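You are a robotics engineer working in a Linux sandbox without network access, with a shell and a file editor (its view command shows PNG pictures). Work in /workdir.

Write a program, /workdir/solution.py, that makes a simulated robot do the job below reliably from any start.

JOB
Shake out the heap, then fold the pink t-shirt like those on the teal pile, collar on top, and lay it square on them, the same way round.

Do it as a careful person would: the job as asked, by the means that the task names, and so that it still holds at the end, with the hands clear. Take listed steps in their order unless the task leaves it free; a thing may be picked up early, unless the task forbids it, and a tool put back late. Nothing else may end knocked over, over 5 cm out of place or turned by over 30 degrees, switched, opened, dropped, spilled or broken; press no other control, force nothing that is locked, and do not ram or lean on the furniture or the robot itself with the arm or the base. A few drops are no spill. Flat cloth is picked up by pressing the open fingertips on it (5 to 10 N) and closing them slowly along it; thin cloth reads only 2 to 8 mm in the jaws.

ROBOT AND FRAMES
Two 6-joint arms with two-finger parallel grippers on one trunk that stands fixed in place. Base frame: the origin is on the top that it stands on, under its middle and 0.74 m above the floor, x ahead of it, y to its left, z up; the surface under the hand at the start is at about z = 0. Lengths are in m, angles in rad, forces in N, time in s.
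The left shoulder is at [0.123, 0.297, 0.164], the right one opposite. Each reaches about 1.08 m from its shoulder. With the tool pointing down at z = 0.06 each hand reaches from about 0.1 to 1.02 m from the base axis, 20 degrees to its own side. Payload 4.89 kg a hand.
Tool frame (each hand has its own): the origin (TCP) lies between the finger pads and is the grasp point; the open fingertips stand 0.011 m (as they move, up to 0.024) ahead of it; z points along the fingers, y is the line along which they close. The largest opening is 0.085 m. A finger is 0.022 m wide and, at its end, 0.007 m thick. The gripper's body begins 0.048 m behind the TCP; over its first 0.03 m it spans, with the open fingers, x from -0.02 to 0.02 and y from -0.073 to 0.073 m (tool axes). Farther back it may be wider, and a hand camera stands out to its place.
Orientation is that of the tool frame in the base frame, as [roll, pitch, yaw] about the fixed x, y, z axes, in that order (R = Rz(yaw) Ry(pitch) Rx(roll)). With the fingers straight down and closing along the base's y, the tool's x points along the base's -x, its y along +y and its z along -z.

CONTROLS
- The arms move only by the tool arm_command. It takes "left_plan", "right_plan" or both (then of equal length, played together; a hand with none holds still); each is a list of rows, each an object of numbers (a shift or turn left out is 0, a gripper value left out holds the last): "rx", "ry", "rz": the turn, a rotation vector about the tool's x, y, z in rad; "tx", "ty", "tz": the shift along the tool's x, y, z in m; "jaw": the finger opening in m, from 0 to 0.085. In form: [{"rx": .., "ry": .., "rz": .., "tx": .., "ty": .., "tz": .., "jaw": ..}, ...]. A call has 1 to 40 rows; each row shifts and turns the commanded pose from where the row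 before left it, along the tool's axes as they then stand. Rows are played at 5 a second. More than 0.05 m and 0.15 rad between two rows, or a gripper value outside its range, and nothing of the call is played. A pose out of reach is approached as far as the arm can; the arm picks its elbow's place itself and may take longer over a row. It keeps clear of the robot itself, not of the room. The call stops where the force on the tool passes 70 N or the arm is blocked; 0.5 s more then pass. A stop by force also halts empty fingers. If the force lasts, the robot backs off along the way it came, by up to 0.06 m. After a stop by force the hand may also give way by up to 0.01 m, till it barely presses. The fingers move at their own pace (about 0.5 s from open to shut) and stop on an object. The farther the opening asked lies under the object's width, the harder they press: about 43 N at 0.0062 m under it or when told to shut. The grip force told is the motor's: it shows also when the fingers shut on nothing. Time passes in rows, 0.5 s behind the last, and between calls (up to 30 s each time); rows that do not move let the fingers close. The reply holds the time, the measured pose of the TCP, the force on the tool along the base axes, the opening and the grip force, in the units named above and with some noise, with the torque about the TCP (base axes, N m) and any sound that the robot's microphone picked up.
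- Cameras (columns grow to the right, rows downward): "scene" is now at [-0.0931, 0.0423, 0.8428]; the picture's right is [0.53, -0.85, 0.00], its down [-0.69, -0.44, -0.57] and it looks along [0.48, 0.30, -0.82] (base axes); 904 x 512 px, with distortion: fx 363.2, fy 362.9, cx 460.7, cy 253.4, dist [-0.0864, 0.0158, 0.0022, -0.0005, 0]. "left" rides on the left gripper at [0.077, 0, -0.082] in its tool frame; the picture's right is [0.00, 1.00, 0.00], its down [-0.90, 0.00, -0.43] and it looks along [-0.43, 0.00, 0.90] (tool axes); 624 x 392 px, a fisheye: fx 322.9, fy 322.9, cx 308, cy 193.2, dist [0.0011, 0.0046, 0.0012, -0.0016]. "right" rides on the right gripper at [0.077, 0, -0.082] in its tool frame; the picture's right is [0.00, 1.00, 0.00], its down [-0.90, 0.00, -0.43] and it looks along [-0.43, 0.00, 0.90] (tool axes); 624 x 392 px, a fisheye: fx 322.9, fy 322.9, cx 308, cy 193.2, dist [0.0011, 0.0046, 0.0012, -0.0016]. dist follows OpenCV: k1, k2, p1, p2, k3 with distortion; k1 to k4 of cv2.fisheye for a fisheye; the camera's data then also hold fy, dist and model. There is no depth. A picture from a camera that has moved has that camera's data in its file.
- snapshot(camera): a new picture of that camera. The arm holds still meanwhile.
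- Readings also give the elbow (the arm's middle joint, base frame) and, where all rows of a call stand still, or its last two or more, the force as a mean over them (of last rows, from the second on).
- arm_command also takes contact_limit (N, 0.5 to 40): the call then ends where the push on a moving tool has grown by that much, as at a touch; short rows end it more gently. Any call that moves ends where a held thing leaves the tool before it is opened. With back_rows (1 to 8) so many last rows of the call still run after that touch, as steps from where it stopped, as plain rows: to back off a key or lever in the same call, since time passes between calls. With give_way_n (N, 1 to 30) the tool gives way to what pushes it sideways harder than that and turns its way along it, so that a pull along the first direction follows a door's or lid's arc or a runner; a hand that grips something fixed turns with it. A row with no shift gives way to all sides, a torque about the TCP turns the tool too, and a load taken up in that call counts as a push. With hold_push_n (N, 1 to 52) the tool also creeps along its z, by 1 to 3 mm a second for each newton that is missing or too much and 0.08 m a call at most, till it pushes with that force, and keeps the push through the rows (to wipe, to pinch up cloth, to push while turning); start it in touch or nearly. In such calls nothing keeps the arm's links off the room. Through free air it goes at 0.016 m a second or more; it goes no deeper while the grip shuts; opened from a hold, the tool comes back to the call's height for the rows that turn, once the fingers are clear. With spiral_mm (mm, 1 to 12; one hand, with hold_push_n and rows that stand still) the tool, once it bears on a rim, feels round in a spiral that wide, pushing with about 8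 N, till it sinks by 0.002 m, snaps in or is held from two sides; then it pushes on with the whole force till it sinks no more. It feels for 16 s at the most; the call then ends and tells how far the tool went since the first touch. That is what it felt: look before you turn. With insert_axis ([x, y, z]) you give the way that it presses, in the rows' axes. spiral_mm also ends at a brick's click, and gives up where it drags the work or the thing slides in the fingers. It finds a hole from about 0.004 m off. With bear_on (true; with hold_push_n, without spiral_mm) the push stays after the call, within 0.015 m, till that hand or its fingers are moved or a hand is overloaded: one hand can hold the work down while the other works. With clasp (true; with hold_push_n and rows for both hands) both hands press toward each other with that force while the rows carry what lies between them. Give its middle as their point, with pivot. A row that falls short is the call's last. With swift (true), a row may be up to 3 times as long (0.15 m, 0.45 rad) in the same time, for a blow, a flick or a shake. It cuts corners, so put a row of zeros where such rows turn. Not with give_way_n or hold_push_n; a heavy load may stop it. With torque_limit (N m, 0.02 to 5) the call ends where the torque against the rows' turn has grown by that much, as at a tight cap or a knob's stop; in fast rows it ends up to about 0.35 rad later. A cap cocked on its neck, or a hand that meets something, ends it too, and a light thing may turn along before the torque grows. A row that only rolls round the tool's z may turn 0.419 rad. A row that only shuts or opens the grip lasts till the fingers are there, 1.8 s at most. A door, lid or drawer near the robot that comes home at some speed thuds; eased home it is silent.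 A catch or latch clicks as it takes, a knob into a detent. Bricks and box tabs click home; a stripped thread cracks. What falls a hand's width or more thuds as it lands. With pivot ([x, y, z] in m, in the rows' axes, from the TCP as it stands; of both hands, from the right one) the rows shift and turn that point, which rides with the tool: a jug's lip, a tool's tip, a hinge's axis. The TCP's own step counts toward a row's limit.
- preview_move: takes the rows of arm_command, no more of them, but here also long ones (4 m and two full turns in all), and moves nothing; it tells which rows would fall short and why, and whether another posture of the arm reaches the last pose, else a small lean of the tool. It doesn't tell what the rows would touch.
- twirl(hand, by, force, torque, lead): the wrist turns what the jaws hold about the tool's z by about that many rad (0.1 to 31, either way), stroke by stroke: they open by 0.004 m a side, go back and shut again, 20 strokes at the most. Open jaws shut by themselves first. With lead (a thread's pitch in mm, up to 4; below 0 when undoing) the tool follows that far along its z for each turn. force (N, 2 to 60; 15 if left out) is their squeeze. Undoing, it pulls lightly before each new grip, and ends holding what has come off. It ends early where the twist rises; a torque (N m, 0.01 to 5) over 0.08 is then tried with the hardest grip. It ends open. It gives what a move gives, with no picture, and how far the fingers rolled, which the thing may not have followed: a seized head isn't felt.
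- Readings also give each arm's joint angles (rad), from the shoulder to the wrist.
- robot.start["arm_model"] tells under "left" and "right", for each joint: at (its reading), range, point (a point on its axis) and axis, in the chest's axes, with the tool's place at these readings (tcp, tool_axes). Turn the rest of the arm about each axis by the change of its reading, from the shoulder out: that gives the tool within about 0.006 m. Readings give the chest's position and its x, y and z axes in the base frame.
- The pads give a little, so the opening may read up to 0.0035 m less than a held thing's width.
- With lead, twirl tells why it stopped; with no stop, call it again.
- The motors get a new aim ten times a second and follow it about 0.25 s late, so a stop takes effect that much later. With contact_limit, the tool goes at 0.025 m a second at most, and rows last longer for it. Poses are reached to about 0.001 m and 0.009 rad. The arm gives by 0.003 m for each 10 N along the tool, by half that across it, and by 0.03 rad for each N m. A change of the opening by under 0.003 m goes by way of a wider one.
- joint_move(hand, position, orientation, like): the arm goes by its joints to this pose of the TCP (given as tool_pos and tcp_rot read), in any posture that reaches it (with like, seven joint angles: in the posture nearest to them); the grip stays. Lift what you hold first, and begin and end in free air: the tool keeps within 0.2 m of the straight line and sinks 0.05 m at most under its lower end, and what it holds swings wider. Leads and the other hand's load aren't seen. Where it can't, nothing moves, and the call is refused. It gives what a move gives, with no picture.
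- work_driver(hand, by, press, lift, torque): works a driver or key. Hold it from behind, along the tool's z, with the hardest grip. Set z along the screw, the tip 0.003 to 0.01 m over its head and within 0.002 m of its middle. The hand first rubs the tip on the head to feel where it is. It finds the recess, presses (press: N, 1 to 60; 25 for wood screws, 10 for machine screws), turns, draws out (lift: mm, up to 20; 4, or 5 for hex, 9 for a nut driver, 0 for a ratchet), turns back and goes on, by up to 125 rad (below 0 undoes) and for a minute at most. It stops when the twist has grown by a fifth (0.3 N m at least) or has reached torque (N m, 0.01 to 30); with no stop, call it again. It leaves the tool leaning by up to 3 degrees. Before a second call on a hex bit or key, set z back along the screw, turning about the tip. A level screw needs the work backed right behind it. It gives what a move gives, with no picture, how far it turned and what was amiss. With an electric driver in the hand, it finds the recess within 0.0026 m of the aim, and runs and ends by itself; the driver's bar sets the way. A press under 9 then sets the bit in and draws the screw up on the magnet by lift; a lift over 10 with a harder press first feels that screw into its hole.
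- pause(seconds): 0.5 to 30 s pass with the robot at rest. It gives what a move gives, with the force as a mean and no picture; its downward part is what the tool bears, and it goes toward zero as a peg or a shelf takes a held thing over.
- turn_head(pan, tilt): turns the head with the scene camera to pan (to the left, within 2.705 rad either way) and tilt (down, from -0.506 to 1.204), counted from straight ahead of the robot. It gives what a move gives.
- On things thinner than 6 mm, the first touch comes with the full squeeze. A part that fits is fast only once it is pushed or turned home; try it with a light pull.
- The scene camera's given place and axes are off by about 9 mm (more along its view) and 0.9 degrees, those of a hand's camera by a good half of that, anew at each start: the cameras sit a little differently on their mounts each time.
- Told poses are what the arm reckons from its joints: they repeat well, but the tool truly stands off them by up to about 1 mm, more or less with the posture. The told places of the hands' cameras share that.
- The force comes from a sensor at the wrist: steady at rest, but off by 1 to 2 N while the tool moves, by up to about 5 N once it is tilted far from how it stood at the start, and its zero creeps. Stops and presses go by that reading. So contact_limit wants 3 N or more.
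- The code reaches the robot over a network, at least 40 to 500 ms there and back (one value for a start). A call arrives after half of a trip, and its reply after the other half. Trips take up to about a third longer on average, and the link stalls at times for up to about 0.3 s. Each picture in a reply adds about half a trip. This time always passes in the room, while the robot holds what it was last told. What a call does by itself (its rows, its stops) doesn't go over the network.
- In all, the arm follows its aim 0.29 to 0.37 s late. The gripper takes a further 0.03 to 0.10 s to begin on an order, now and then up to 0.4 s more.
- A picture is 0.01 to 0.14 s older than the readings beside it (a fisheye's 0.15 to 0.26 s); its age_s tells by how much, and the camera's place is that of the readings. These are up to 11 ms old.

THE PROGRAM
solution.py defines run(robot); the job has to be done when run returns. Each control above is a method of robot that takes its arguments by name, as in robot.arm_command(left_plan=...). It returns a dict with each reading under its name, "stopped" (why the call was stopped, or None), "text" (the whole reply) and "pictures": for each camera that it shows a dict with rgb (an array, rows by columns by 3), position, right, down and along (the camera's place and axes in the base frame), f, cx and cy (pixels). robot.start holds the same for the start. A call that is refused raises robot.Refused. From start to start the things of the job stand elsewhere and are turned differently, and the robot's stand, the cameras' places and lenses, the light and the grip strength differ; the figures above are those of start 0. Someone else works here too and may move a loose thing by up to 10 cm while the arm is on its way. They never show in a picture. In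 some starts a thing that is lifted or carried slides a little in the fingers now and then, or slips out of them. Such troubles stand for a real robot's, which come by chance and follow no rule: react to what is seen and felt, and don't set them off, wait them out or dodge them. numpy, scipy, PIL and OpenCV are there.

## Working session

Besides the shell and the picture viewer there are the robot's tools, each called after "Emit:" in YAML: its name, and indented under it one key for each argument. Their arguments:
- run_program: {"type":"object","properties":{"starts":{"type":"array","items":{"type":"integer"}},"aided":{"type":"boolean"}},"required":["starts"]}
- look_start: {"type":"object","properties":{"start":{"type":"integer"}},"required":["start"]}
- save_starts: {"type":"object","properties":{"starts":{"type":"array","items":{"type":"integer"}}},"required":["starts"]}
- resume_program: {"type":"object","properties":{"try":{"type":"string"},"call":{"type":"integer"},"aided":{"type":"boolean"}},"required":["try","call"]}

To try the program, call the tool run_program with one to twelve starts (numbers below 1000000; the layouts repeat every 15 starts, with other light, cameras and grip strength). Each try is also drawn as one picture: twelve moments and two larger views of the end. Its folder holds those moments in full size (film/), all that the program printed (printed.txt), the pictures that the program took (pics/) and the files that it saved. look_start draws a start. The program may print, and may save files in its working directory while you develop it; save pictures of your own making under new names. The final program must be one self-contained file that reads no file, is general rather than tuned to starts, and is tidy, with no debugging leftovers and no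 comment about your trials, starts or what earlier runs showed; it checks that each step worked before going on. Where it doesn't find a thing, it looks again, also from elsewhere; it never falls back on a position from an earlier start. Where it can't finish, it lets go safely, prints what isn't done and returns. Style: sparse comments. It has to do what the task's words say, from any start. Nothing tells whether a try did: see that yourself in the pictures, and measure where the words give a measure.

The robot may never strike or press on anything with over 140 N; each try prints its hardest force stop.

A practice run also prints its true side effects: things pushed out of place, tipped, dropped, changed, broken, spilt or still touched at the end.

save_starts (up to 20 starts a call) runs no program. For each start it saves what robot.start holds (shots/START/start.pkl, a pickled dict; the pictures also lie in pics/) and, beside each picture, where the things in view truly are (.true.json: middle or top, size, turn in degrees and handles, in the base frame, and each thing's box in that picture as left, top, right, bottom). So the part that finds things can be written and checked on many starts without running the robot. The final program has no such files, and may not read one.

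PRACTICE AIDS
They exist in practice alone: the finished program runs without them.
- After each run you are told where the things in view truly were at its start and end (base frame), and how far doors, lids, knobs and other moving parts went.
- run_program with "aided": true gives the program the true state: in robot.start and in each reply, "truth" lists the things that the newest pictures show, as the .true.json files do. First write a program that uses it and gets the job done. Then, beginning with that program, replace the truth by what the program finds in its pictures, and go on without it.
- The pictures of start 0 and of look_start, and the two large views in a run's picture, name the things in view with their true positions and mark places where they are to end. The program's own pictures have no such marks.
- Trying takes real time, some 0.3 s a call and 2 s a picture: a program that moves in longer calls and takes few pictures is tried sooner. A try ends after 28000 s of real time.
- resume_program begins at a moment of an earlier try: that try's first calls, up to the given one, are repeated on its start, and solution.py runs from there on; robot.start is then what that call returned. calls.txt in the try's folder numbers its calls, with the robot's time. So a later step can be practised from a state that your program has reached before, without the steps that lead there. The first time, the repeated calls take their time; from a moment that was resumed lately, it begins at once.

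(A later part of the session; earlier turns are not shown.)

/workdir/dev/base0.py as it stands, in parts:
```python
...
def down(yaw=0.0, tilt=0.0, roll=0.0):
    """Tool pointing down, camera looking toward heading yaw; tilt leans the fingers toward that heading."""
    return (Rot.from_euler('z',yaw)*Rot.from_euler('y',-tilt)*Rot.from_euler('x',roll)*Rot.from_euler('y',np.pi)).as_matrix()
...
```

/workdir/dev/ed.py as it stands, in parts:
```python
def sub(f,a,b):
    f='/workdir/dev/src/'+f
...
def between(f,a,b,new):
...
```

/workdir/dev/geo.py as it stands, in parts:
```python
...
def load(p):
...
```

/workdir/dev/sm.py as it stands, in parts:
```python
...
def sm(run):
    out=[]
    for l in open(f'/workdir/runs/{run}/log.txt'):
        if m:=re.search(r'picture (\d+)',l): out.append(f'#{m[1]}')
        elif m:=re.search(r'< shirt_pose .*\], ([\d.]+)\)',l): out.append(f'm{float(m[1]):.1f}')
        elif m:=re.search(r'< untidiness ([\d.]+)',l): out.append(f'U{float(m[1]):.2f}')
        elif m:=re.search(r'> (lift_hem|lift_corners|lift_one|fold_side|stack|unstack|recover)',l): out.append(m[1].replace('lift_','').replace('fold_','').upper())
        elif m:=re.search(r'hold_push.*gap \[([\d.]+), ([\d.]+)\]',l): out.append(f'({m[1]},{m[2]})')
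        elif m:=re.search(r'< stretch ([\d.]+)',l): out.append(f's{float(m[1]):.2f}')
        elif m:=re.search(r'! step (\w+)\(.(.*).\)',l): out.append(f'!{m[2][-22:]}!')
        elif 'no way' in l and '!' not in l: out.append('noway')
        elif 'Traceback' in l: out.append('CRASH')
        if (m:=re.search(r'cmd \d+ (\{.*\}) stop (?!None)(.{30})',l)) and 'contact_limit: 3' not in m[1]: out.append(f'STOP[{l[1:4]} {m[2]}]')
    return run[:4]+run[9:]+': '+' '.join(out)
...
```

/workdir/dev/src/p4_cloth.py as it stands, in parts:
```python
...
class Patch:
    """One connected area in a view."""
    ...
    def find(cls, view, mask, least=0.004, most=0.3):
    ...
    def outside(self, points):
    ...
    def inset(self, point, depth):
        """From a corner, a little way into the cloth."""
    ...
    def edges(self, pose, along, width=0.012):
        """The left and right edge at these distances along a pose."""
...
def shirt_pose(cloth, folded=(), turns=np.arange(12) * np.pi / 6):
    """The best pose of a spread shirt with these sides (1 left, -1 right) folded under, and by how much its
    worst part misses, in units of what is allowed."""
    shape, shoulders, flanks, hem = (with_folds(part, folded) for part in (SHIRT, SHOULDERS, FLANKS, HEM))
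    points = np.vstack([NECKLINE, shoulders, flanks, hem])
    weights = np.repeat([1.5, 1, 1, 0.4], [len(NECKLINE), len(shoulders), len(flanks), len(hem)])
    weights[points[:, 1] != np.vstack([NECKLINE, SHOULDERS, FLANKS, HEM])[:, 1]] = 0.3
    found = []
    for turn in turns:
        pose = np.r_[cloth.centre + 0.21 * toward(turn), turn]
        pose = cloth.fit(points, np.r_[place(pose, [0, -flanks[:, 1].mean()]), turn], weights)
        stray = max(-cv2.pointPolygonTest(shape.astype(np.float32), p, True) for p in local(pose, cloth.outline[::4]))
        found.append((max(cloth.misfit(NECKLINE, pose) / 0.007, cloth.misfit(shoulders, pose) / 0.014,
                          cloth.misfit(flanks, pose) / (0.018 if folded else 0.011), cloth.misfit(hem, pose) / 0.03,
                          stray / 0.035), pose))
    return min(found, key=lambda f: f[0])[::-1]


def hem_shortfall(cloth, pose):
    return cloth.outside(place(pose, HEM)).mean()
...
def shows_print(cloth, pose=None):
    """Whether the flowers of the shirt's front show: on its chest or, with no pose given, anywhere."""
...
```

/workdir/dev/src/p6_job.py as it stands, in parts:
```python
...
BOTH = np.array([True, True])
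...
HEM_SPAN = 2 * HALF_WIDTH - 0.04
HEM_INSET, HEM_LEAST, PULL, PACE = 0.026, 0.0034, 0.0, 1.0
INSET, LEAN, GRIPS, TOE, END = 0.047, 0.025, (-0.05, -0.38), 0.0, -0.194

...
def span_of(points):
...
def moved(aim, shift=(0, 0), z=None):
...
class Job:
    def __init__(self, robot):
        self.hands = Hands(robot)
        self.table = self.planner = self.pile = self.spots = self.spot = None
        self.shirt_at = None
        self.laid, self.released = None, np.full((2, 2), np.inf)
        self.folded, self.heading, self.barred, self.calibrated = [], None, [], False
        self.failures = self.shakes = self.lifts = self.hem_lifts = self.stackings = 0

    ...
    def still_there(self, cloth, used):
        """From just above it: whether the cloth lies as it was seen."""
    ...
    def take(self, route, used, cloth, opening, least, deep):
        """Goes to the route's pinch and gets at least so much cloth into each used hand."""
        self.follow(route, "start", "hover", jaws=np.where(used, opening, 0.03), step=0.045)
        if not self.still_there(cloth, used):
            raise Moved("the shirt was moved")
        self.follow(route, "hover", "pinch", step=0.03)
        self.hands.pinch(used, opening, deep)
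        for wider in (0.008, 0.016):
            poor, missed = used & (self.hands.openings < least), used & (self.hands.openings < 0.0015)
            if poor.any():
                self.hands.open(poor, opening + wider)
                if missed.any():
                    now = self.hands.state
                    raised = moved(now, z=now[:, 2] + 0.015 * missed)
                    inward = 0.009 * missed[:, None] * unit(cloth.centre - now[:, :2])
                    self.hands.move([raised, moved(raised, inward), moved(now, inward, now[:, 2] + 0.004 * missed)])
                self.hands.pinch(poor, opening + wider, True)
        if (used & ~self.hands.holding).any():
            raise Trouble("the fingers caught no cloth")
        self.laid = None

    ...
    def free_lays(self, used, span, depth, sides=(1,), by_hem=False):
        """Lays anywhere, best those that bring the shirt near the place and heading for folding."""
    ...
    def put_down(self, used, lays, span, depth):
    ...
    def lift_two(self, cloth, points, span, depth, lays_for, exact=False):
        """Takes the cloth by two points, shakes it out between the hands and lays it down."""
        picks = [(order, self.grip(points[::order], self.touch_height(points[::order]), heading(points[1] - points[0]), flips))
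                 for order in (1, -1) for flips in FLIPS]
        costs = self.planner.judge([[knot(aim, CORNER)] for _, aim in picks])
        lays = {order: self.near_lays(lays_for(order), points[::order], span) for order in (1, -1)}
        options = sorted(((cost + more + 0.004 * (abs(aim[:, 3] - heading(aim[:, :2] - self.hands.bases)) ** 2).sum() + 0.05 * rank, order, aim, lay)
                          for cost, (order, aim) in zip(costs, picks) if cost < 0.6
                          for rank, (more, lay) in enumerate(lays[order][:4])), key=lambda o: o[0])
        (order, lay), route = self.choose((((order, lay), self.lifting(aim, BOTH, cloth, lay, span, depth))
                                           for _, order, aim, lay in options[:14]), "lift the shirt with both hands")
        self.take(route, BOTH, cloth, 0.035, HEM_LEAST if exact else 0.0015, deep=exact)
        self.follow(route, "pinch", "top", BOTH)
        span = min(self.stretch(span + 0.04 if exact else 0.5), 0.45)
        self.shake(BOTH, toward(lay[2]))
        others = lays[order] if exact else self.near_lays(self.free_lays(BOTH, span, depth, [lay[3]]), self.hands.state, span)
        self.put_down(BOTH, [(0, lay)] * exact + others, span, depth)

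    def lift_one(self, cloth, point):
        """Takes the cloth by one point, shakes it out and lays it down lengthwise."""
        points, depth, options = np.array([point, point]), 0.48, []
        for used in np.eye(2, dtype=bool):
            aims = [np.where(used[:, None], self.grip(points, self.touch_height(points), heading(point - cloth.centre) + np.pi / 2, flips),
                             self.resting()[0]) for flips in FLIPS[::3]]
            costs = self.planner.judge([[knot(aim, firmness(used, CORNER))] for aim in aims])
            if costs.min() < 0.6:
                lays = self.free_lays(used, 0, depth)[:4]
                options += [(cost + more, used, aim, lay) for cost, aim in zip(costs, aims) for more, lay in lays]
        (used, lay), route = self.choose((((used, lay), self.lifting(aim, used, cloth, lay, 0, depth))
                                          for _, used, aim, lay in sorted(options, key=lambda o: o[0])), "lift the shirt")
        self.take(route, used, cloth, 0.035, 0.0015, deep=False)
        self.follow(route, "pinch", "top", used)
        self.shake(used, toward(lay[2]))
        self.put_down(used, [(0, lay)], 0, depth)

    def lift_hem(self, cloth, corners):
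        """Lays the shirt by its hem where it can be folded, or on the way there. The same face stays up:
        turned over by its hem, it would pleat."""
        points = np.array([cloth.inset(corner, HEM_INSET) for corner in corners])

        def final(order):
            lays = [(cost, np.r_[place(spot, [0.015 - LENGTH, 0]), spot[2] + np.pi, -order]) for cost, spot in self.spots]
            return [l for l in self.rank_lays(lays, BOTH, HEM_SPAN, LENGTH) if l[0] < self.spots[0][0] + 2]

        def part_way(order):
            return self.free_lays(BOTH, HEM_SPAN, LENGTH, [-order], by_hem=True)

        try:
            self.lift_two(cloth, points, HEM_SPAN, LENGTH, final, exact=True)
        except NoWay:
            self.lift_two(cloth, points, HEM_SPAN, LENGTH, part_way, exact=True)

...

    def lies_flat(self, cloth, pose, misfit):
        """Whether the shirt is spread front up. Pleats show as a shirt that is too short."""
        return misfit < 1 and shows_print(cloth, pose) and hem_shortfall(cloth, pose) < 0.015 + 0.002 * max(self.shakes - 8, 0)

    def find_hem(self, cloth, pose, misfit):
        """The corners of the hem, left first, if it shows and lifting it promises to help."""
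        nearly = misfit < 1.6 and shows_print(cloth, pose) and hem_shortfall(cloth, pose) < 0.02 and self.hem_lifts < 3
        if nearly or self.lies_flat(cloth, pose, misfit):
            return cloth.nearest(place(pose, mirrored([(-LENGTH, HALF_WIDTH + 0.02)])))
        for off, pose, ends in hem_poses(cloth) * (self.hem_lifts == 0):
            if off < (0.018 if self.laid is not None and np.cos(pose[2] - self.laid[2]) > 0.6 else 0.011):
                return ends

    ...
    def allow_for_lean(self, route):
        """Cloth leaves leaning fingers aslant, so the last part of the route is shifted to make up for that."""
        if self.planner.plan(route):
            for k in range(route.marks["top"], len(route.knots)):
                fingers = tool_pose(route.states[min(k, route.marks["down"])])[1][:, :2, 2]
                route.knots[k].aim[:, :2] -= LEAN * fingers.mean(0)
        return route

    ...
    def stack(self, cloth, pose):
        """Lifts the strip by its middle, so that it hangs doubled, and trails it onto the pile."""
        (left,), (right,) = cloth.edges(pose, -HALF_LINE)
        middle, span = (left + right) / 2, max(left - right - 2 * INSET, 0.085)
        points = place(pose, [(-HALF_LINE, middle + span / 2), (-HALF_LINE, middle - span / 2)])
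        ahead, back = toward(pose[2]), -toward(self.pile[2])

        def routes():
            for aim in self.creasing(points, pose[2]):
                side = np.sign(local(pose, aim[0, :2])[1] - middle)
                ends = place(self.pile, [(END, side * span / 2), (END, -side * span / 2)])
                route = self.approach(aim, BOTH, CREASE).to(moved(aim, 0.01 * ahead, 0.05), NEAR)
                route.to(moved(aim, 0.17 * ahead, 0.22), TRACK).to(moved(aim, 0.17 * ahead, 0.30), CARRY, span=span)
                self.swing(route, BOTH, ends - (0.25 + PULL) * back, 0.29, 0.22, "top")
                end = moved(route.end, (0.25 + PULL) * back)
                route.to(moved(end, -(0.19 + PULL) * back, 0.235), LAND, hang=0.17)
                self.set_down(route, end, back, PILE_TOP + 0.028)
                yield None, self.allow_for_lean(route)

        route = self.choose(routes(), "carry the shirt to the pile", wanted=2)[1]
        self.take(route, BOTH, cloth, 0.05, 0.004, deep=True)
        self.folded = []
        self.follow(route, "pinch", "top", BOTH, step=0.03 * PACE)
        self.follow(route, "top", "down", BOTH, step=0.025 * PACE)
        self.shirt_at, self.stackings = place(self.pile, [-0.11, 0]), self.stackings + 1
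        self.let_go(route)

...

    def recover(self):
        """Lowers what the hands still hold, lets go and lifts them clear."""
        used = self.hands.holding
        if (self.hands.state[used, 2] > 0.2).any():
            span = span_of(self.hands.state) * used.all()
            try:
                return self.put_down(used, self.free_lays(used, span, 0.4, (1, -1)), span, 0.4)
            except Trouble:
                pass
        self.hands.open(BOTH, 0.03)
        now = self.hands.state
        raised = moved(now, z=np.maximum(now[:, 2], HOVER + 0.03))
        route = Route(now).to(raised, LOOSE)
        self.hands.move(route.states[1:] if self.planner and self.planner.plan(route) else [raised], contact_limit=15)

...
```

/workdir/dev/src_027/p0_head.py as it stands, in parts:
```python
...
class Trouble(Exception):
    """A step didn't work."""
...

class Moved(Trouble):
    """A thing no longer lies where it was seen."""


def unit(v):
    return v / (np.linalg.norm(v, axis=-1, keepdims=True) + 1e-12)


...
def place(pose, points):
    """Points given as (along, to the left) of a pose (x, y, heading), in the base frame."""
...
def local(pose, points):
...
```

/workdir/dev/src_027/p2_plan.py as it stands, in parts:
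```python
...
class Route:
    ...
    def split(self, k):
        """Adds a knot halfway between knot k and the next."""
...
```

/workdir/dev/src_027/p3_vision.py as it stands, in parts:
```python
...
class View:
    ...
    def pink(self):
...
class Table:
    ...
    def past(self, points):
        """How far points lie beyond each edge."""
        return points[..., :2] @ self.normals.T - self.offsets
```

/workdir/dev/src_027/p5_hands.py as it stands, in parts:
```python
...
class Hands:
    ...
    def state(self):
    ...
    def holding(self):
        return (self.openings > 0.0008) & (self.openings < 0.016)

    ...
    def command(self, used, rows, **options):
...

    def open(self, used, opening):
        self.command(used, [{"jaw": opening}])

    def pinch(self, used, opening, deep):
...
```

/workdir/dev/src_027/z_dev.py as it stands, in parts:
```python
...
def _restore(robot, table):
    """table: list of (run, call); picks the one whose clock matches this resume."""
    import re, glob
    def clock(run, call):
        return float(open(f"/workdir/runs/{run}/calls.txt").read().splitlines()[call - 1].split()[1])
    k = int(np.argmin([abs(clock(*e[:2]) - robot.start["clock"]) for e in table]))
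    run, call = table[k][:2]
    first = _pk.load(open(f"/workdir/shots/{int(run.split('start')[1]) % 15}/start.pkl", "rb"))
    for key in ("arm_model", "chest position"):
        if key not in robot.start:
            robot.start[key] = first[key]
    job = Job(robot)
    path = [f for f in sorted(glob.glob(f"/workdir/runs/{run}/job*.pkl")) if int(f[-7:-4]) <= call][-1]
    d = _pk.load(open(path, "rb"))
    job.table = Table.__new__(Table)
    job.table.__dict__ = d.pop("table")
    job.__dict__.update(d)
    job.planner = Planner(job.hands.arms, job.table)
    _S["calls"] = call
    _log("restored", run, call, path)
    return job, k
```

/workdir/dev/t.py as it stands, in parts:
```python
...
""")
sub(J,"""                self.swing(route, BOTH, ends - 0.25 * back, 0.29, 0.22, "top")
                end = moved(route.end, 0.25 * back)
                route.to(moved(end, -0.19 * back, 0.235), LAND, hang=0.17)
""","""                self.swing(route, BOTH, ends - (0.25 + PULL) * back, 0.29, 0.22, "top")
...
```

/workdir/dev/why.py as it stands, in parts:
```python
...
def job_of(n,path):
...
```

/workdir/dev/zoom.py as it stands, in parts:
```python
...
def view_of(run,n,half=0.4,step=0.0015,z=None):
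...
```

View /tmp/a.png

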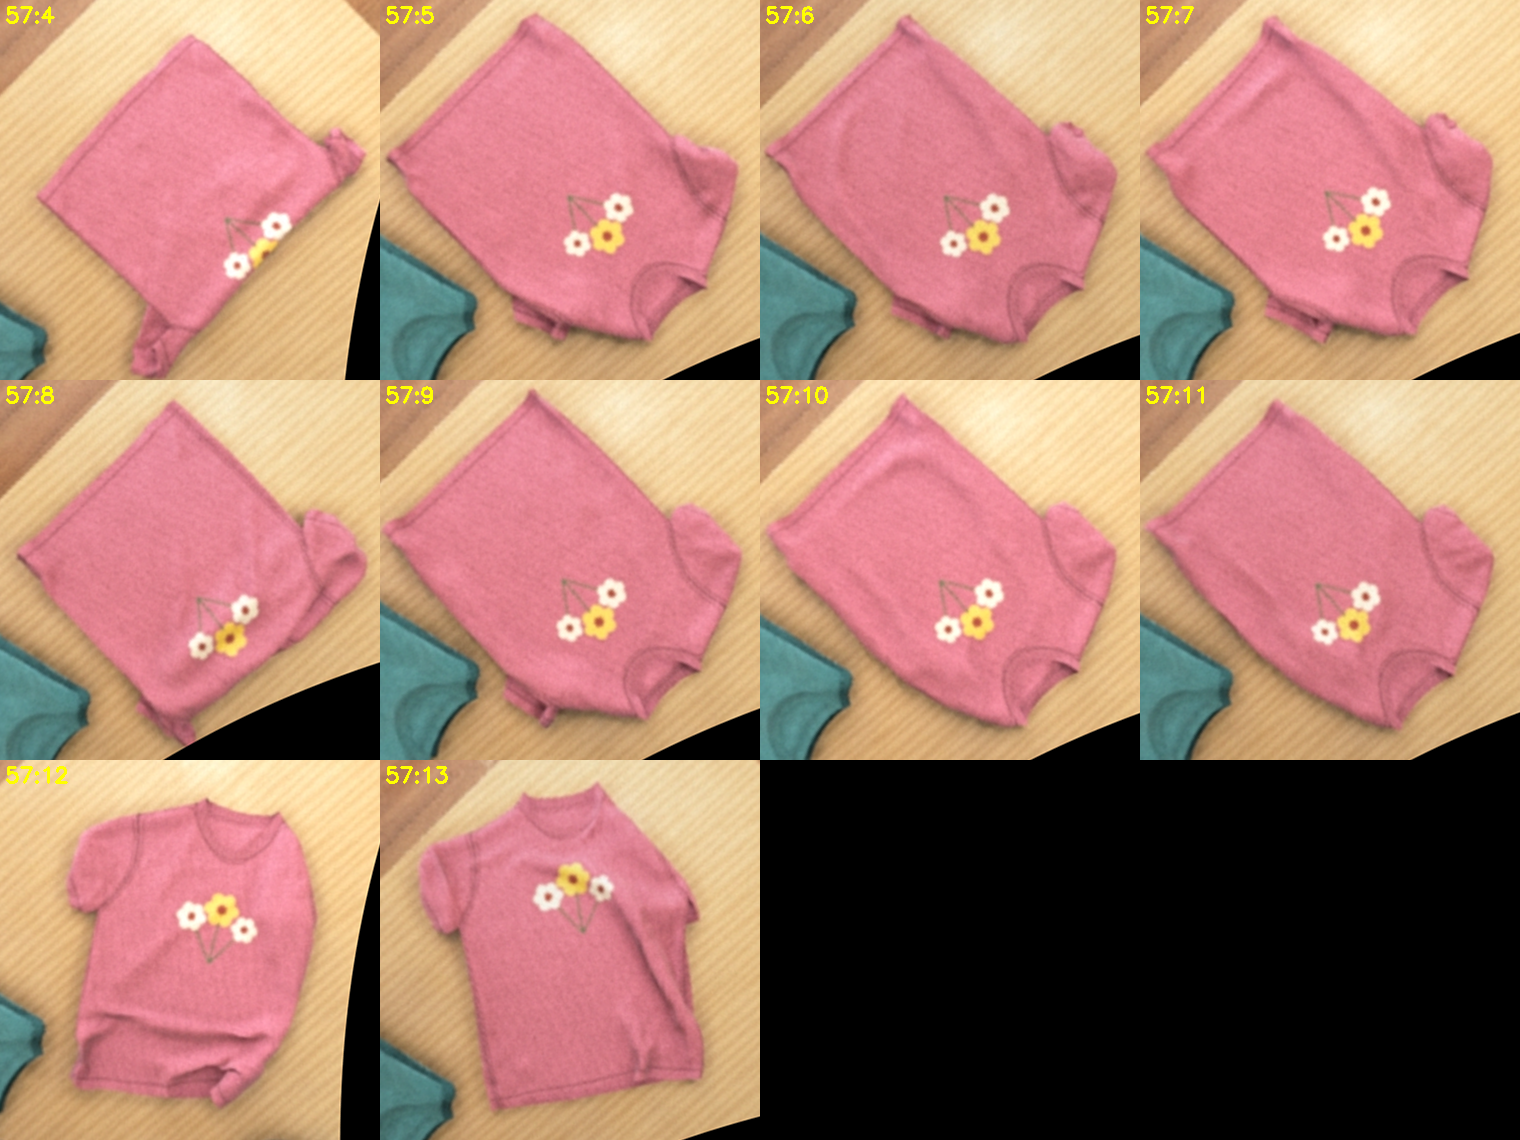

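```bash
cd /workdir/dev; cat ev.py strip.py; python - <<'E'
import pickle,glob
for r in ['027_start75','027_start79','027_start87','027_start45','027_start49','027_start90','027_start94','027_start102']:
    f=sorted(glob.glob(f'/workdir/runs/{r}/truth*.pkl'))[-1]
    t=pickle.load(open(f,'rb'))
    if r.endswith('75'): print(t)
E
```

```text
from zoom import *
import os
def ev(run):
    fs=sorted(glob.glob(f'/workdir/runs/{run}/truth*.pkl')); log=open(f'/workdir/runs/{run}/log.txt').read()
    if not fs: return run+' no truth'
    T=pickle.load(open(fs[-1],'rb')); pink=[t for t in T if t['name'].startswith('pink')][0]; teal=[t for t in T if 'teal' in t['name']]
    if not teal or pink['centre'][2]<0.03: return run+' not on pile'
    top=max(teal,key=lambda t:t['centre'][2]); P=np.r_[top['centre'][:2],np.radians(top['yaw']+90)]
    c=local(P,np.array(pink['corners'])[:,:2]); c=c[np.argsort(np.arctan2(c[:,1],c[:,0]))]  # back right, front right, front left, back left
    mm=lambda a:' '.join(f'{x*1000:4.0f}' for x in np.ravel(a))
    v=view_of(run,-1,0.2,0.001,z=0.055); cl=Patch.find(v,v.pink()); o=local(P,cl.outline)
    pl=re.findall(r'< pile_pose \((\[.*?\])',log); pp=np.array(eval(pl[-1])) if pl else P
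    pe=np.r_[local(P,place(pp,[-0.108,0])),wrap(pp[2]-P[2])/17.45]
    hem=local(P,np.array(pink['own_corners'])[:2,:2])
    return (f"{run[:3]}/{run[9:]:>3} W {mm([c[2,1]-c[1,1],c[3,1]-c[0,1]])} y {mm([(c[2,1]+c[1,1])/2,(c[3,1]+c[0,1])/2])} xback {mm(c[[0,3],0])} neck {mm(local(P,pink['neck'][:2]))} hemx {mm(hem[:,0])} top {pink['top_z']*1000:.0f}"
      f" | seen x {mm([o[:,0].min(),o[:,0].max()])} y {mm([o[:,1].min(),o[:,1].max()])} | pile err {mm(pe)}")
if __name__=='__main__':
    for a in sys.argv[1:]:
        for d in sorted(glob.glob(f'/workdir/runs/{a}*')): print(ev(os.path.basename(d)))
from zoom import *
import os
def strip(run):
    log=open(f'/workdir/runs/{run}/log.txt').read()
    ms=list(re.finditer(r'picture (\d+) [^\n]*\n[^\n]*< shirt_pose \((\[.*?\])[^\n]*\n(?:(?!.*> step).*\n)*?[^\n]*> stack',log))
    if not ms: return run+' none',None
    m=ms[-1]; n=int(m[1]); pose=np.array(eval(m[2]))
    v=view_of(run,n,0.26,0.0013); cl=Patch.find(v,v.pink())
    e=cl.edges(pose,[-0.05,-0.13,-0.216,-0.3,-0.385]); o=local(pose,cl.outline)
    mm=lambda a:' '.join(f'{x*1000:4.0f}' for x in np.ravel(a))
    out=f'{run[:3]}/{run[9:]:>3} L {mm(e[0])} R {mm(e[1])} W {mm(e[0]-e[1])} len {mm([o[:,0].min()])}'
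    f=f'/workdir/runs/{run}/truth{n:02d}.pkl'
    if os.path.exists(f):
        pink=[t for t in pickle.load(open(f,'rb')) if t['name'].startswith('pink')][0]
        out+=' hem '+mm(local(pose,np.array(pink['own_corners'])[:2,:2])[:,1])+' top '+mm([pink['top_z']])
        T=pickle.load(open(sorted(glob.glob(f'/workdir/runs/{run}/truth*.pkl'))[-1],'rb')); pink=[t for t in T if t['name'].startswith('pink')][0]; teal=[t for t in T if 'teal' in t['name']]
        if teal and pink['centre'][2]>0.03:
            top=max(teal,key=lambda t:t['centre'][2]); P=np.r_[top['centre'][:2],np.radians(top['yaw']+90)]
            out+=' -> '+mm(local(P,np.array(pink['own_corners'])[:2,:2])[:,1])
    return out,lab(show(v),run[9:])
if __name__=='__main__':
    ims=[]
    for a in sys.argv[1:]:
        for d in sorted(glob.glob(f'/workdir/runs/{a}*')):
            o,im=strip(os.path.basename(d)); print(o)
            if im is not None: ims.append(im)
    sheet(ims,4 if len(ims)<9 else 5)
[{'name': 'pink t-shirt', 'centre': [0.124, -0.179, 0.056], 'corners': [[0.017, -0.237, 0.067], [0.207, -0.288, 0.062], [0.247, -0.113, 0.053], [0.05, -0.072, 0.059]], 'top_z': 0.078, 'own_corners': [[0.212, -0.166, 0.052], [0.198, -0.249, 0.05], [0.187, -0.167, 0.059], [0.166, -0.22, 0.047]], 'lies_open': 0.28, 'neck': [0.233, -0.201, 0.043]}, {'name': 'folded teal t-shirt', 'centre': [0.129, -0.175, 0.031], 'size': [0.189, 0.229, 0.021], 'yaw': -100.0, 'tilt': 0, 'foot_top_z': [0.021, 0.042]}, {'name': 'folded teal t-shirt', 'centre': [0.139, -0.178, 0.01], 'size': [0.189, 0.229, 0.021], 'yaw': -102.0, 'tilt': 0, 'foot_top_z': [-0.002, 0.022]}]
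```

```bash
cd /workdir/runs; ls | wc -l; grep -l "still_there False" */log.txt; for d in 02[3-7]*; do echo $d $(grep -h "< pile_pose" $d/log.txt | grep -o "(\[[^]]*\], [0-9.]*" | tr '\n' ' '); done | cut -c1-150 | tail -50; grep -h -E "gap \[(0\.[79]), |gap \[[0-9.]*, (0\.[79])\]" 0*/log.txt | cut -c1-200
```

```text
113
014_start1/log.txt
014_start11/log.txt
016_start1/log.txt
016_start14/log.txt
023_start31 ([0.203, -0.25, -0.337], 0.0009 ([0.208, -0.243, -0.335], 0.0009
023_start38 ([0.132, -0.186, 0.015], 0.0017 ([0.131, -0.186, 0.013], 0.0017
023_start44 ([0.176, 0.0, 3.697], 0.0030
023_start46 ([0.207, -0.244, -0.347], 0.0017 ([0.208, -0.243, -0.348], 0.0017
023_start53 ([0.13, -0.191, 0.025], 0.0016 ([0.131, -0.185, 0.025], 0.0015
023_start59 ([0.177, 0.003, 3.692], 0.0020 ([0.175, -0.0, 3.693], 0.0020
023_start61 ([0.207, -0.248, 5.933], 0.0010 ([0.208, -0.245, 5.935], 0.0009
023_start68 ([0.135, -0.187, 0.016], 0.0013 ([0.13, -0.185, 0.015], 0.0012
023_start74 ([0.171, -0.001, 3.685], 0.0024 ([0.171, 0.005, 3.689], 0.0023
023_start76 ([0.204, -0.251, 5.937], 0.0017 ([0.208, -0.242, -0.344], 0.0014
023_start83 ([0.133, -0.186, 0.029], 0.0019 ([0.132, -0.186, 0.028], 0.0019
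023_start89 ([0.17, -0.002, 3.69], 0.0026 ([0.174, -0.001, 3.693], 0.0025
024_start83 ([0.133, -0.185, 0.026], 0.0019
025_start83 ([0.133, -0.185, 0.029], 0.0019
026_start30 ([0.232, -0.19, 6.116], 0.0009 ([0.238, -0.192, -0.17], 0.0008
026_start32 ([0.169, -0.181, 0.044], 0.0011 ([0.17, -0.182, 0.045], 0.0011
026_start33 ([0.26, -0.216, -0.18], 0.0008 ([0.269, -0.21, -0.181], 0.0009
026_start34 ([0.222, -0.198, 0.056], 0.0010 ([0.22, -0.199, 0.055], 0.0010
026_start35 ([0.077, -0.184, 0.036], 0.0009 ([0.08, -0.178, 0.027], 0.0011
026_start36 ([0.265, -0.206, 0.063], 0.0027 ([0.269, -0.201, 0.065], 0.0027
026_start37 ([0.252, -0.079, 3.847], 0.0011 ([0.257, -0.075, 3.843], 0.0011
026_start39 ([0.202, -0.18, 0.163], 0.0014 ([0.205, -0.177, 0.163], 0.0013
026_start40 ([0.138, -0.203, 6.083], 0.0011 ([0.143, -0.195, 6.069], 0.0009
026_start41 ([0.16, 0.007, 3.414], 0.0015 ([0.16, 0.006, 3.417], 0.0014
026_start42 ([0.219, -0.064, 4.151], 0.0011 ([0.214, -0.062, 4.15], 0.0011
026_start43 ([0.201, -0.199, 6.057], 0.0028 ([0.202, -0.202, -0.229], 0.0027
027_start102 ([0.219, -0.059, 4.147], 0.0017 ([0.217, -0.062, 4.142], 0.0016
027_start45 ([0.237, -0.196, 6.117], 0.0025 ([0.236, -0.192, 6.118], 0.0027
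027_start49 ([0.22, -0.209, 0.045], 0.0009 ([0.22, -0.201, 0.048], 0.0011
027_start57 ([0.22, -0.063, 4.149], 0.0010
027_start60 ([0.243, -0.198, 6.114], 0.0015
027_start64 ([0.218, -0.203, 0.062], 0.0011 ([0.222, -0.199, 0.062], 0.0011
027_start72 ([0.216, -0.058, 4.134], 0.0023
027_start75 ([0.236, -0.193, -0.172], 0.0008 ([0.237, -0.193, 6.109], 0.0008
027_start79 ([0.222, -0.203, 0.048], 0.0018 ([0.22, -0.199, 0.052], 0.0018
027_start87 ([0.216, -0.06, 4.145], 0.0012 ([0.214, -0.061, 4.144], 0.0013
027_start90 ([0.234, -0.194, -0.162], 0.0012 ([0.237, -0.192, -0.162], 0.0012
027_start94 ([0.224, -0.196, 0.057], 0.0023 ([0.221, -0.199, 0.054], 0.0024
[ 26   42.2]           cmd 8 {hold_push_n: 7} stop None gap [0.9, 7.9] F [0.0, -2.0, 6.0] [-0.0, 1.0, 7.0] at [[0.25, 0.37, 0.01, 0.2, -0.25, -0.01], [0.34, 0.18, 0.01, 0.45, 0.0, 0.0]]
[ 26   36.8]           cmd 8 {hold_push_n: 7} stop None gap [3.6, 0.7] F [1.0, 1.0, 8.0] [-2.0, 1.0, 6.0] at [[0.43, -0.48, 0.01, -1.88, 0.38, 0.01], [0.61, -0.56, 0.01, 0.99, 0.03, 0.0]]
```

```bash
cd /workdir/runs; for d in 014_start1 014_start11 016_start1 016_start14; do echo == $d; grep -B7 -A14 "still_there False" $d/log.txt | grep -E "picture|still_there|> (fold|lift|stack)" | cut -c1-170; done; grep -l "still_there False" 0*/log.txt; cat /workdir/dev/ed.py /workdir/dev/build.sh /workdir/dev/mocks.sh
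```

```text
== 014_start1
[ 53   87.1]   > fold_side Patch(area 0.1401 at [0.364, 0.08] cut 0.000) [0.587, 0.076, -0.015] 1
[ 57   87.1]       < still_there False cpu 0.0
[ 62   92.7]   picture 5 Patch(area 0.1399 at [0.364, 0.08] cut 0.000)
[ 62   92.7]   > fold_side Patch(area 0.1399 at [0.364, 0.08] cut 0.000) [0.587, 0.076, -0.016] 1
[ 66   92.7]       < still_there False cpu 0.0
[ 71   98.5]   picture 6 Patch(area 0.1399 at [0.364, 0.08] cut 0.000)
[ 71   98.5]   > fold_side Patch(area 0.1399 at [0.364, 0.08] cut 0.000) [0.587, 0.076, -0.017] 1
[ 75   98.5]       < still_there False cpu 0.0
[ 80  104.3]   picture 7 Patch(area 0.1400 at [0.364, 0.08] cut 0.000)
[ 80  104.3]   > fold_side Patch(area 0.1400 at [0.364, 0.08] cut 0.000) [0.587, 0.077, -0.012] 1
[ 84  104.3]       < still_there False cpu 0.0
[ 89  110.0]   picture 8 Patch(area 0.1399 at [0.364, 0.08] cut 0.000)
[ 89  110.0]   > fold_side Patch(area 0.1399 at [0.364, 0.08] cut 0.000) [0.587, 0.076, -0.014] 1
[ 93  110.0]       < still_there False cpu 0.0
== 014_start11
[166  232.0]     > lift_hem Patch(area 0.1135 at [0.511, -0.317] cut 0.031) [0.596, -0.129, 1.275] ([0.362, -0.486], [0.639, -0.507])
[166  232.0]       > lift_two Patch(area 0.1135 at [0.511, -0.317] cut 0.031) [[0.379, -0.476], [0.634, -0.487]] 0.2680 0.4250 _ (exact, True)
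[170  232.0]           < still_there False cpu 0.0
== 016_start1
[ 87  125.5]   picture 6 Patch(area 0.0614 at [0.36, 0.087] cut 0.000)
[ 87  125.5]   > stack Patch(area 0.0614 at [0.36, 0.087] cut 0.000) [0.571, 0.104, 0.082]
[ 90  130.8]       < still_there False cpu 0.0
[ 95  135.9]   picture 7 Patch(area 0.0615 at [0.354, 0.09] cut 0.000)
[ 95  135.9]   > stack Patch(area 0.0615 at [0.354, 0.09] cut 0.000) [0.565, 0.109, 0.088]
== 016_start14
[ 99  138.6]   picture 6 Patch(area 0.0681 at [0.408, -0.318] cut 0.000)
[ 99  138.6]   > stack Patch(area 0.0681 at [0.408, -0.318] cut 0.000) [0.194, -0.317, 3.147]
[104  152.3]       < still_there False cpu 0.0
[109  158.8]   picture 7 Patch(area 0.0682 at [0.406, -0.325] cut 0.000)
[109  158.8]   > stack Patch(area 0.0682 at [0.406, -0.325] cut 0.000) [0.192, -0.325, 3.142]
[118  168.6]       < still_there False cpu 0.0
[123  174.3]   picture 8 Patch(area 0.0681 at [0.407, -0.325] cut 0.000)
[123  174.3]   > stack Patch(area 0.0681 at [0.407, -0.325] cut 0.000) [0.193, -0.325, 3.145]
[132  185.6]       < still_there False cpu 0.0
[137  191.1]   picture 9 Patch(area 0.0683 at [0.418, -0.312] cut 0.000)
[137  191.1]   > stack Patch(area 0.0683 at [0.418, -0.312] cut 0.000) [0.204, -0.313, 3.145]
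[143  199.3]       < still_there False cpu 0.0
014_start1/log.txt
014_start11/log.txt
016_start1/log.txt
016_start14/log.txt
def sub(f,a,b):
    f='/workdir/dev/src/'+f
    s=open(f).read(); assert s.count(a)==1,(f,a,s.count(a)); open(f,'w').write(s.replace(a,b))
def between(f,a,b,new):
    f='/workdir/dev/src/'+f
    s=open(f).read(); assert s.count(a)==1,(f,a,s.count(a)); i=s.index(a); j=s.index(b,i) if b else len(s); open(f,'w').write(s[:i]+new+s[j:])
A,P,V,C,H,J,Z='p1_arm.py','p2_plan.py','p3_vision.py','p4_cloth.py','p5_hands.py','p6_job.py','z_dev.py'
cd /workdir/dev; cat src/p[0-9]*.py > ../solution.py
if [ "$1" != final ]; then cat src/z_dev.py >> ../solution.py; [ -n "$1" ] && echo "$1" >> ../solution.py; fi
python -m py_compile ../solution.py; rm -rf ../__pycache__
export OMP_NUM_THREADS=1 OPENBLAS_NUM_THREADS=1
echo $@ | tr ' ' '\n' | xargs -P2 -I{} sh -c 'python /workdir/dev/mock.py {} $SEED > /tmp/m{}.txt 2>&1'; for s in $@; do echo "== $s: $(sort /tmp/m$s.txt | uniq -c | cut -c9-220 | tail -5 | tr '\n' '|')"; done
```

```bash
cd /workdir/dev; cat > /tmp/e.py <<'E'
from ed import *
sub(H,"(self.openings > 0.0008)","(self.openings > 0.0005)")
sub(H,'''    def open(self, used, opening):
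        self.command(used, [{"jaw": opening}])''','''    def open(self, used, opening):
        if used.any():
            self.command(used, [{"jaw": opening}])''')
between(J,"    def recover(self):","        self.hands.open(BOTH, 0.03)\n        now",'''    def recover(self):
        """Lays down what the hands still hold, lets go and lifts them clear."""
        for depth in (0.4, 0.25, 0.1):
            used = self.hands.holding
            if (self.hands.state[used, 2] > 0.15).any():
                span = span_of(self.hands.state) * used.all()
                with contextlib.suppress(Trouble):
                    self.hands.open(~used, 0.03)
                    return self.put_down(used, self.free_lays(used, span, depth, (1, -1)), span, depth)
''')
sub(J,'''        if not self.still_there(cloth, used):
            raise Moved("the shirt was moved")
''','''        self.doubted = not self.doubted and not self.still_there(cloth, used)
        if self.doubted:
            raise Trouble("the shirt seems to have been moved")
''')
between('p0_head.py',"class Moved(Trouble):","def unit","")
sub(J,"self.folded, self.heading, self.barred, self.calibrated = [], None, [], False","self.folded, self.heading, self.barred = [], None, []\n        self.calibrated = self.doubted = False")
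between(J,"    def lies_flat(self","    def find_hem",'''    def lies_flat(self, cloth, pose, misfit):
        """Whether the shirt is spread front up. Pleats show as a shirt that is too short. After many shakes a little
        more is allowed, such as a sleeve that stays tucked under."""
        allowed = np.interp(self.shakes, (4, 10), (1, 1.5))
        return misfit < allowed and shows_print(cloth, pose) and hem_shortfall(cloth, pose) < 0.015 * allowed

''')
sub(C,"    return min(found, key=lambda f: f[0])[::-1]\n\n\ndef hem_shortfall","    return min(found, key=lambda f: f[0] - 0.5 * shows_print(cloth, f[1]))[::-1]\n\n\ndef hem_shortfall")
# tunables
sub(J,'''HEM_INSET, HEM_LEAST, PULL, PACE = 0.026, 0.0034, 0.0, 1.0
INSET, LEAN, GRIPS, TOE, END = 0.047, 0.025, (-0.05, -0.38), 0.0, -0.194''','''GRIPS, TOE, END = (-0.05, -0.38), 0.25, -0.194''')
sub(J,"HEM_LEAST if exact","0.0034 if exact")
sub(J,"cloth.inset(corner, HEM_INSET)","cloth.inset(corner, 0.026)")
sub(J,"-= LEAN * fingers","-= 0.025 * fingers")
sub(J,"max(left - right - 2 * INSET, 0.085)","max(left - right - 0.094, 0.085)")
sub(J,"ends - (0.25 + PULL) * back","ends - 0.25 * back")
sub(J,"moved(route.end, (0.25 + PULL) * back)","moved(route.end, 0.25 * back)")
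sub(J,"-(0.19 + PULL) * back","-0.19 * back")
sub(J,"step=0.03 * PACE","step=0.03")
sub(J,"step=0.025 * PACE","step=0.025")
sub(J,"self.shirt_at, self.stackings = place(self.pile, [-0.11, 0]), self.stackings + 1","self.shirt_at, self.stackings = place(self.pile, [-0.11, 0]), self.stackings + 1\n        self.shakes = self.lifts = self.hem_lifts = 0")
# picks stay on the table
sub(V,'''        return points[..., :2] @ self.normals.T - self.offsets
''','''        return points[..., :2] @ self.normals.T - self.offsets

    def within(self, points, margin=0.02):
        return points - np.maximum(self.past(points) + margin, 0) @ self.normals
''')
sub(J,'''        """Takes the cloth by two points, shakes it out between the hands and lays it down."""
''','''        """Takes the cloth by two points, shakes it out between the hands and lays it down."""
        points = self.table.within(points)
''')
sub(J,"points, depth, options = np.array([point, point]), 0.48, []","points, depth, options = self.table.within(np.array([point, point])), 0.48, []")
E
python /tmp/e.py; grep -n "Moved" src/*.py; python - <<'E'
import sys; sys.path.insert(0,'/workdir/dev')
from zoom import *
import os
for d in sorted(glob.glob('/workdir/runs/02[367]*')):
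    run=os.path.basename(d); log=open(d+'/log.txt').read()
    if '< untidiness' not in log: continue
    pile=np.array(eval(re.findall(r'< pile_pose \((\[.*?\])',log)[-1]))
    v=view_of(run,-1,0.3,0.0015,z=0.06); cloth=Patch.find(v,v.pink())
    points = local(pile, cloth.outline)
    bounds = np.array([points.min(0), points.max(0)])
    sides = np.abs(cloth.edges(pile, np.linspace(bounds[0, 0] + 0.02, bounds[1, 0] - 0.04, 12), 0.008))
    corners = [(along, across) for along in (bounds[0, 0], bounds[1, 0] - 0.02) for across in bounds[:, 1]]
    j=job_of(int(run.split('start')[1]),sorted(glob.glob(d+'/job*.pkl'))[-1])
    teal=v.teal()&(j.table.past(v.xy).max(-1)<-0.04); teal=ndimage.binary_opening(teal,iterations=1)
    far=cloth.outside(v.xy[teal]) if teal.any() else np.zeros(1)
    rect=cv2.minAreaRect(points.astype(np.float32)); 
    mm=lambda a:' '.join(f'{x*1000:4.0f}' for x in np.ravel(a))
    print(f'{run:14}',re.findall(r'< untidiness (\S+)',log)[-1][:4],'x',mm(bounds[:,0]),'y',mm(bounds[:,1]),'size',mm(np.diff(bounds,axis=0)),'stick',mm(sides.max(1)-np.median(sides,1)),'range',mm(np.ptp(sides,axis=1)),'corn',mm(cloth.outside(place(pile,corners))),'teal',mm(far.max()),'fill %.2f'%(cloth.area/np.prod(rect[1])),'ang %.0f'%((rect[2]+45)%90-45))
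E
```

```text
src/p0_head.py:33:class Moved(Trouble):
src/p6_job.py:285:            raise Moved("the shirt was moved")
023_start31    0.66 x -219    1 y -100  100 size  220  200 stick    7    8 range   13   20 corn   24   19    4    1 teal    0 fill 0.88 ang -1
023_start38    1.03 x -219   -0 y -113   93 size  219  206 stick    6   14 range   12   32 corn   36   13    9    9 teal    0 fill 0.85 ang -3
023_start46    1.00 x -217    5 y -108   99 size  222  207 stick    8   15 range   19   31 corn   35   22    7    8 teal    8 fill 0.83 ang -0
023_start53    0.94 x -226    0 y  -93  105 size  226  198 stick   12    3 range   29   12 corn   22   32    3   13 teal    9 fill 0.87 ang 5
023_start59    0.70 x -217    5 y  -93  102 size  222  194 stick   11    5 range   23   16 corn   21   25    4    6 teal    0 fill 0.85 ang 1
023_start61    0.72 x -217    6 y  -97  100 size  224  198 stick    5    4 range   15   22 corn   25   16   16    7 teal    0 fill 0.86 ang 2
023_start68    0.89 x -216    5 y -110   93 size  221  203 stick    5   11 range   13   26 corn   32   15    9    0 teal    0 fill 0.86 ang -1
023_start74    0.99 x -214    5 y -112   90 size  218  202 stick    5   13 range   15   32 corn   34   19   10    3 teal    8 fill 0.83 ang 2
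023_start76    1.52 x -226   -7 y -114  106 size  219  220 stick    4   12 range   14   36 corn   39   16    9   13 teal    8 fill 0.85 ang 0
023_start83    2.02 x -219    5 y -113  117 size  224  230 stick   12    9 range   31   27 corn   28   36    8   11 teal    0 fill 0.83 ang 3
023_start89    1.30 x -226  -11 y -120   78 size  215  198 stick    3   10 range    7   27 corn   34   22   15    5 teal   19 fill 0.85 ang -9
026_start30    0.71 x -221    8 y -103   96 size  229  199 stick    6    9 range    9   25 corn   25   16    6    4 teal    0 fill 0.88 ang -4
026_start32    0.80 x -226   -6 y  -96  102 size  220  198 stick   11    7 range   25   20 corn   28   25    2    6 teal    5 fill 0.85 ang 1
026_start33    0.71 x -225   -3 y  -91   95 size  222  186 stick    3    6 range    5   22 corn   24   12    4    1 teal    9 fill 0.89 ang -1
026_start34    0.56 x -224    2 y  -88   96 size  227  183 stick    7    3 range   12   14 corn   18   20   17    2 teal    7 fill 0.89 ang 2
026_start35    1.31 x -229  -13 y -102  113 size  217  215 stick   13    7 range   31   24 corn   30   35    4    8 teal   16 fill 0.82 ang -2
026_start36    1.32 x -216    2 y -120   95 size  219  215 stick    6   21 range   17   41 corn   46   14    8    5 teal    7 fill 0.80 ang 5
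026_start37    0.79 x -222    6 y -103   97 size  228  200 stick    8   11 range   19   20 corn   27   26   18    4 teal    0 fill 0.84 ang -0
026_start39    0.70 x -222   -5 y  -94   91 size  217  185 stick    5    5 range   11   17 corn   24   15    5    2 teal    0 fill 0.88 ang 2
026_start40    0.74 x -221    1 y -102   93 size  222  195 stick    6    8 range   14   21 corn   25   21    5    6 teal    0 fill 0.86 ang -1
026_start41    0.93 x -221    4 y -105   99 size  226  204 stick    6   10 range   19   29 corn   32   26    4    2 teal    0 fill 0.85 ang -2
026_start42    1.06 x -225   -2 y -115   93 size  223  208 stick    6   14 range   16   33 corn   37   20    8    8 teal    5 fill 0.84 ang -2
026_start43    0.86 x -220   -3 y  -78  110 size  217  189 stick   10    6 range   23   11 corn   14   23    1    5 teal   13 fill 0.87 ang -1
027_start102   1.27 x -225   -2 y -105  109 size  223  214 stick   12    8 range   19   17 corn   19   24    7    9 teal    0 fill 0.86 ang -1
027_start45    0.53 x -222   -3 y  -92   93 size  220  185 stick    5    3 range    7   18 corn   18   11    6   11 teal    0 fill 0.90 ang 3
027_start49    1.12 x -228   -1 y -103  107 size  227  210 stick    8    5 range   17   12 corn   17   20   12   12 teal    0 fill 0.87 ang 3
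027_start64    1.80 x -221    8 y -103  124 size  229  227 stick    8    2 range   19    5 corn   12   24   11   23 teal    0 fill 0.87 ang -1
027_start75    0.66 x -221    8 y -104   93 size  229  197 stick    4    4 range    6   20 corn   23   14    4   10 teal    0 fill 0.89 ang -1
027_start79    0.56 x -219    9 y  -98   97 size  228  195 stick    4    4 range   11   16 corn   20   14    6    5 teal    0 fill 0.89 ang 2
027_start87    0.58 x -220    4 y  -90   94 size  224  184 stick    6    4 range   17   10 corn   16   21   11    3 teal    0 fill 0.88 ang 1
027_start90    1.04 x -224    2 y  -83  115 size  226  198 stick    8    1 range   26    2 corn   10   34    8   16 teal    0 fill 0.88 ang 5
027_start94    0.69 x -224   -1 y  -97  104 size  223  201 stick   10    3 range   16   11 corn   12   15    6    4 teal    0 fill 0.90 ang 1Traceback (most recent call last):
  File "/tmp/e.py", line 1, in <module>
    from ed import *
ModuleNotFoundError: No module named 'ed'
```

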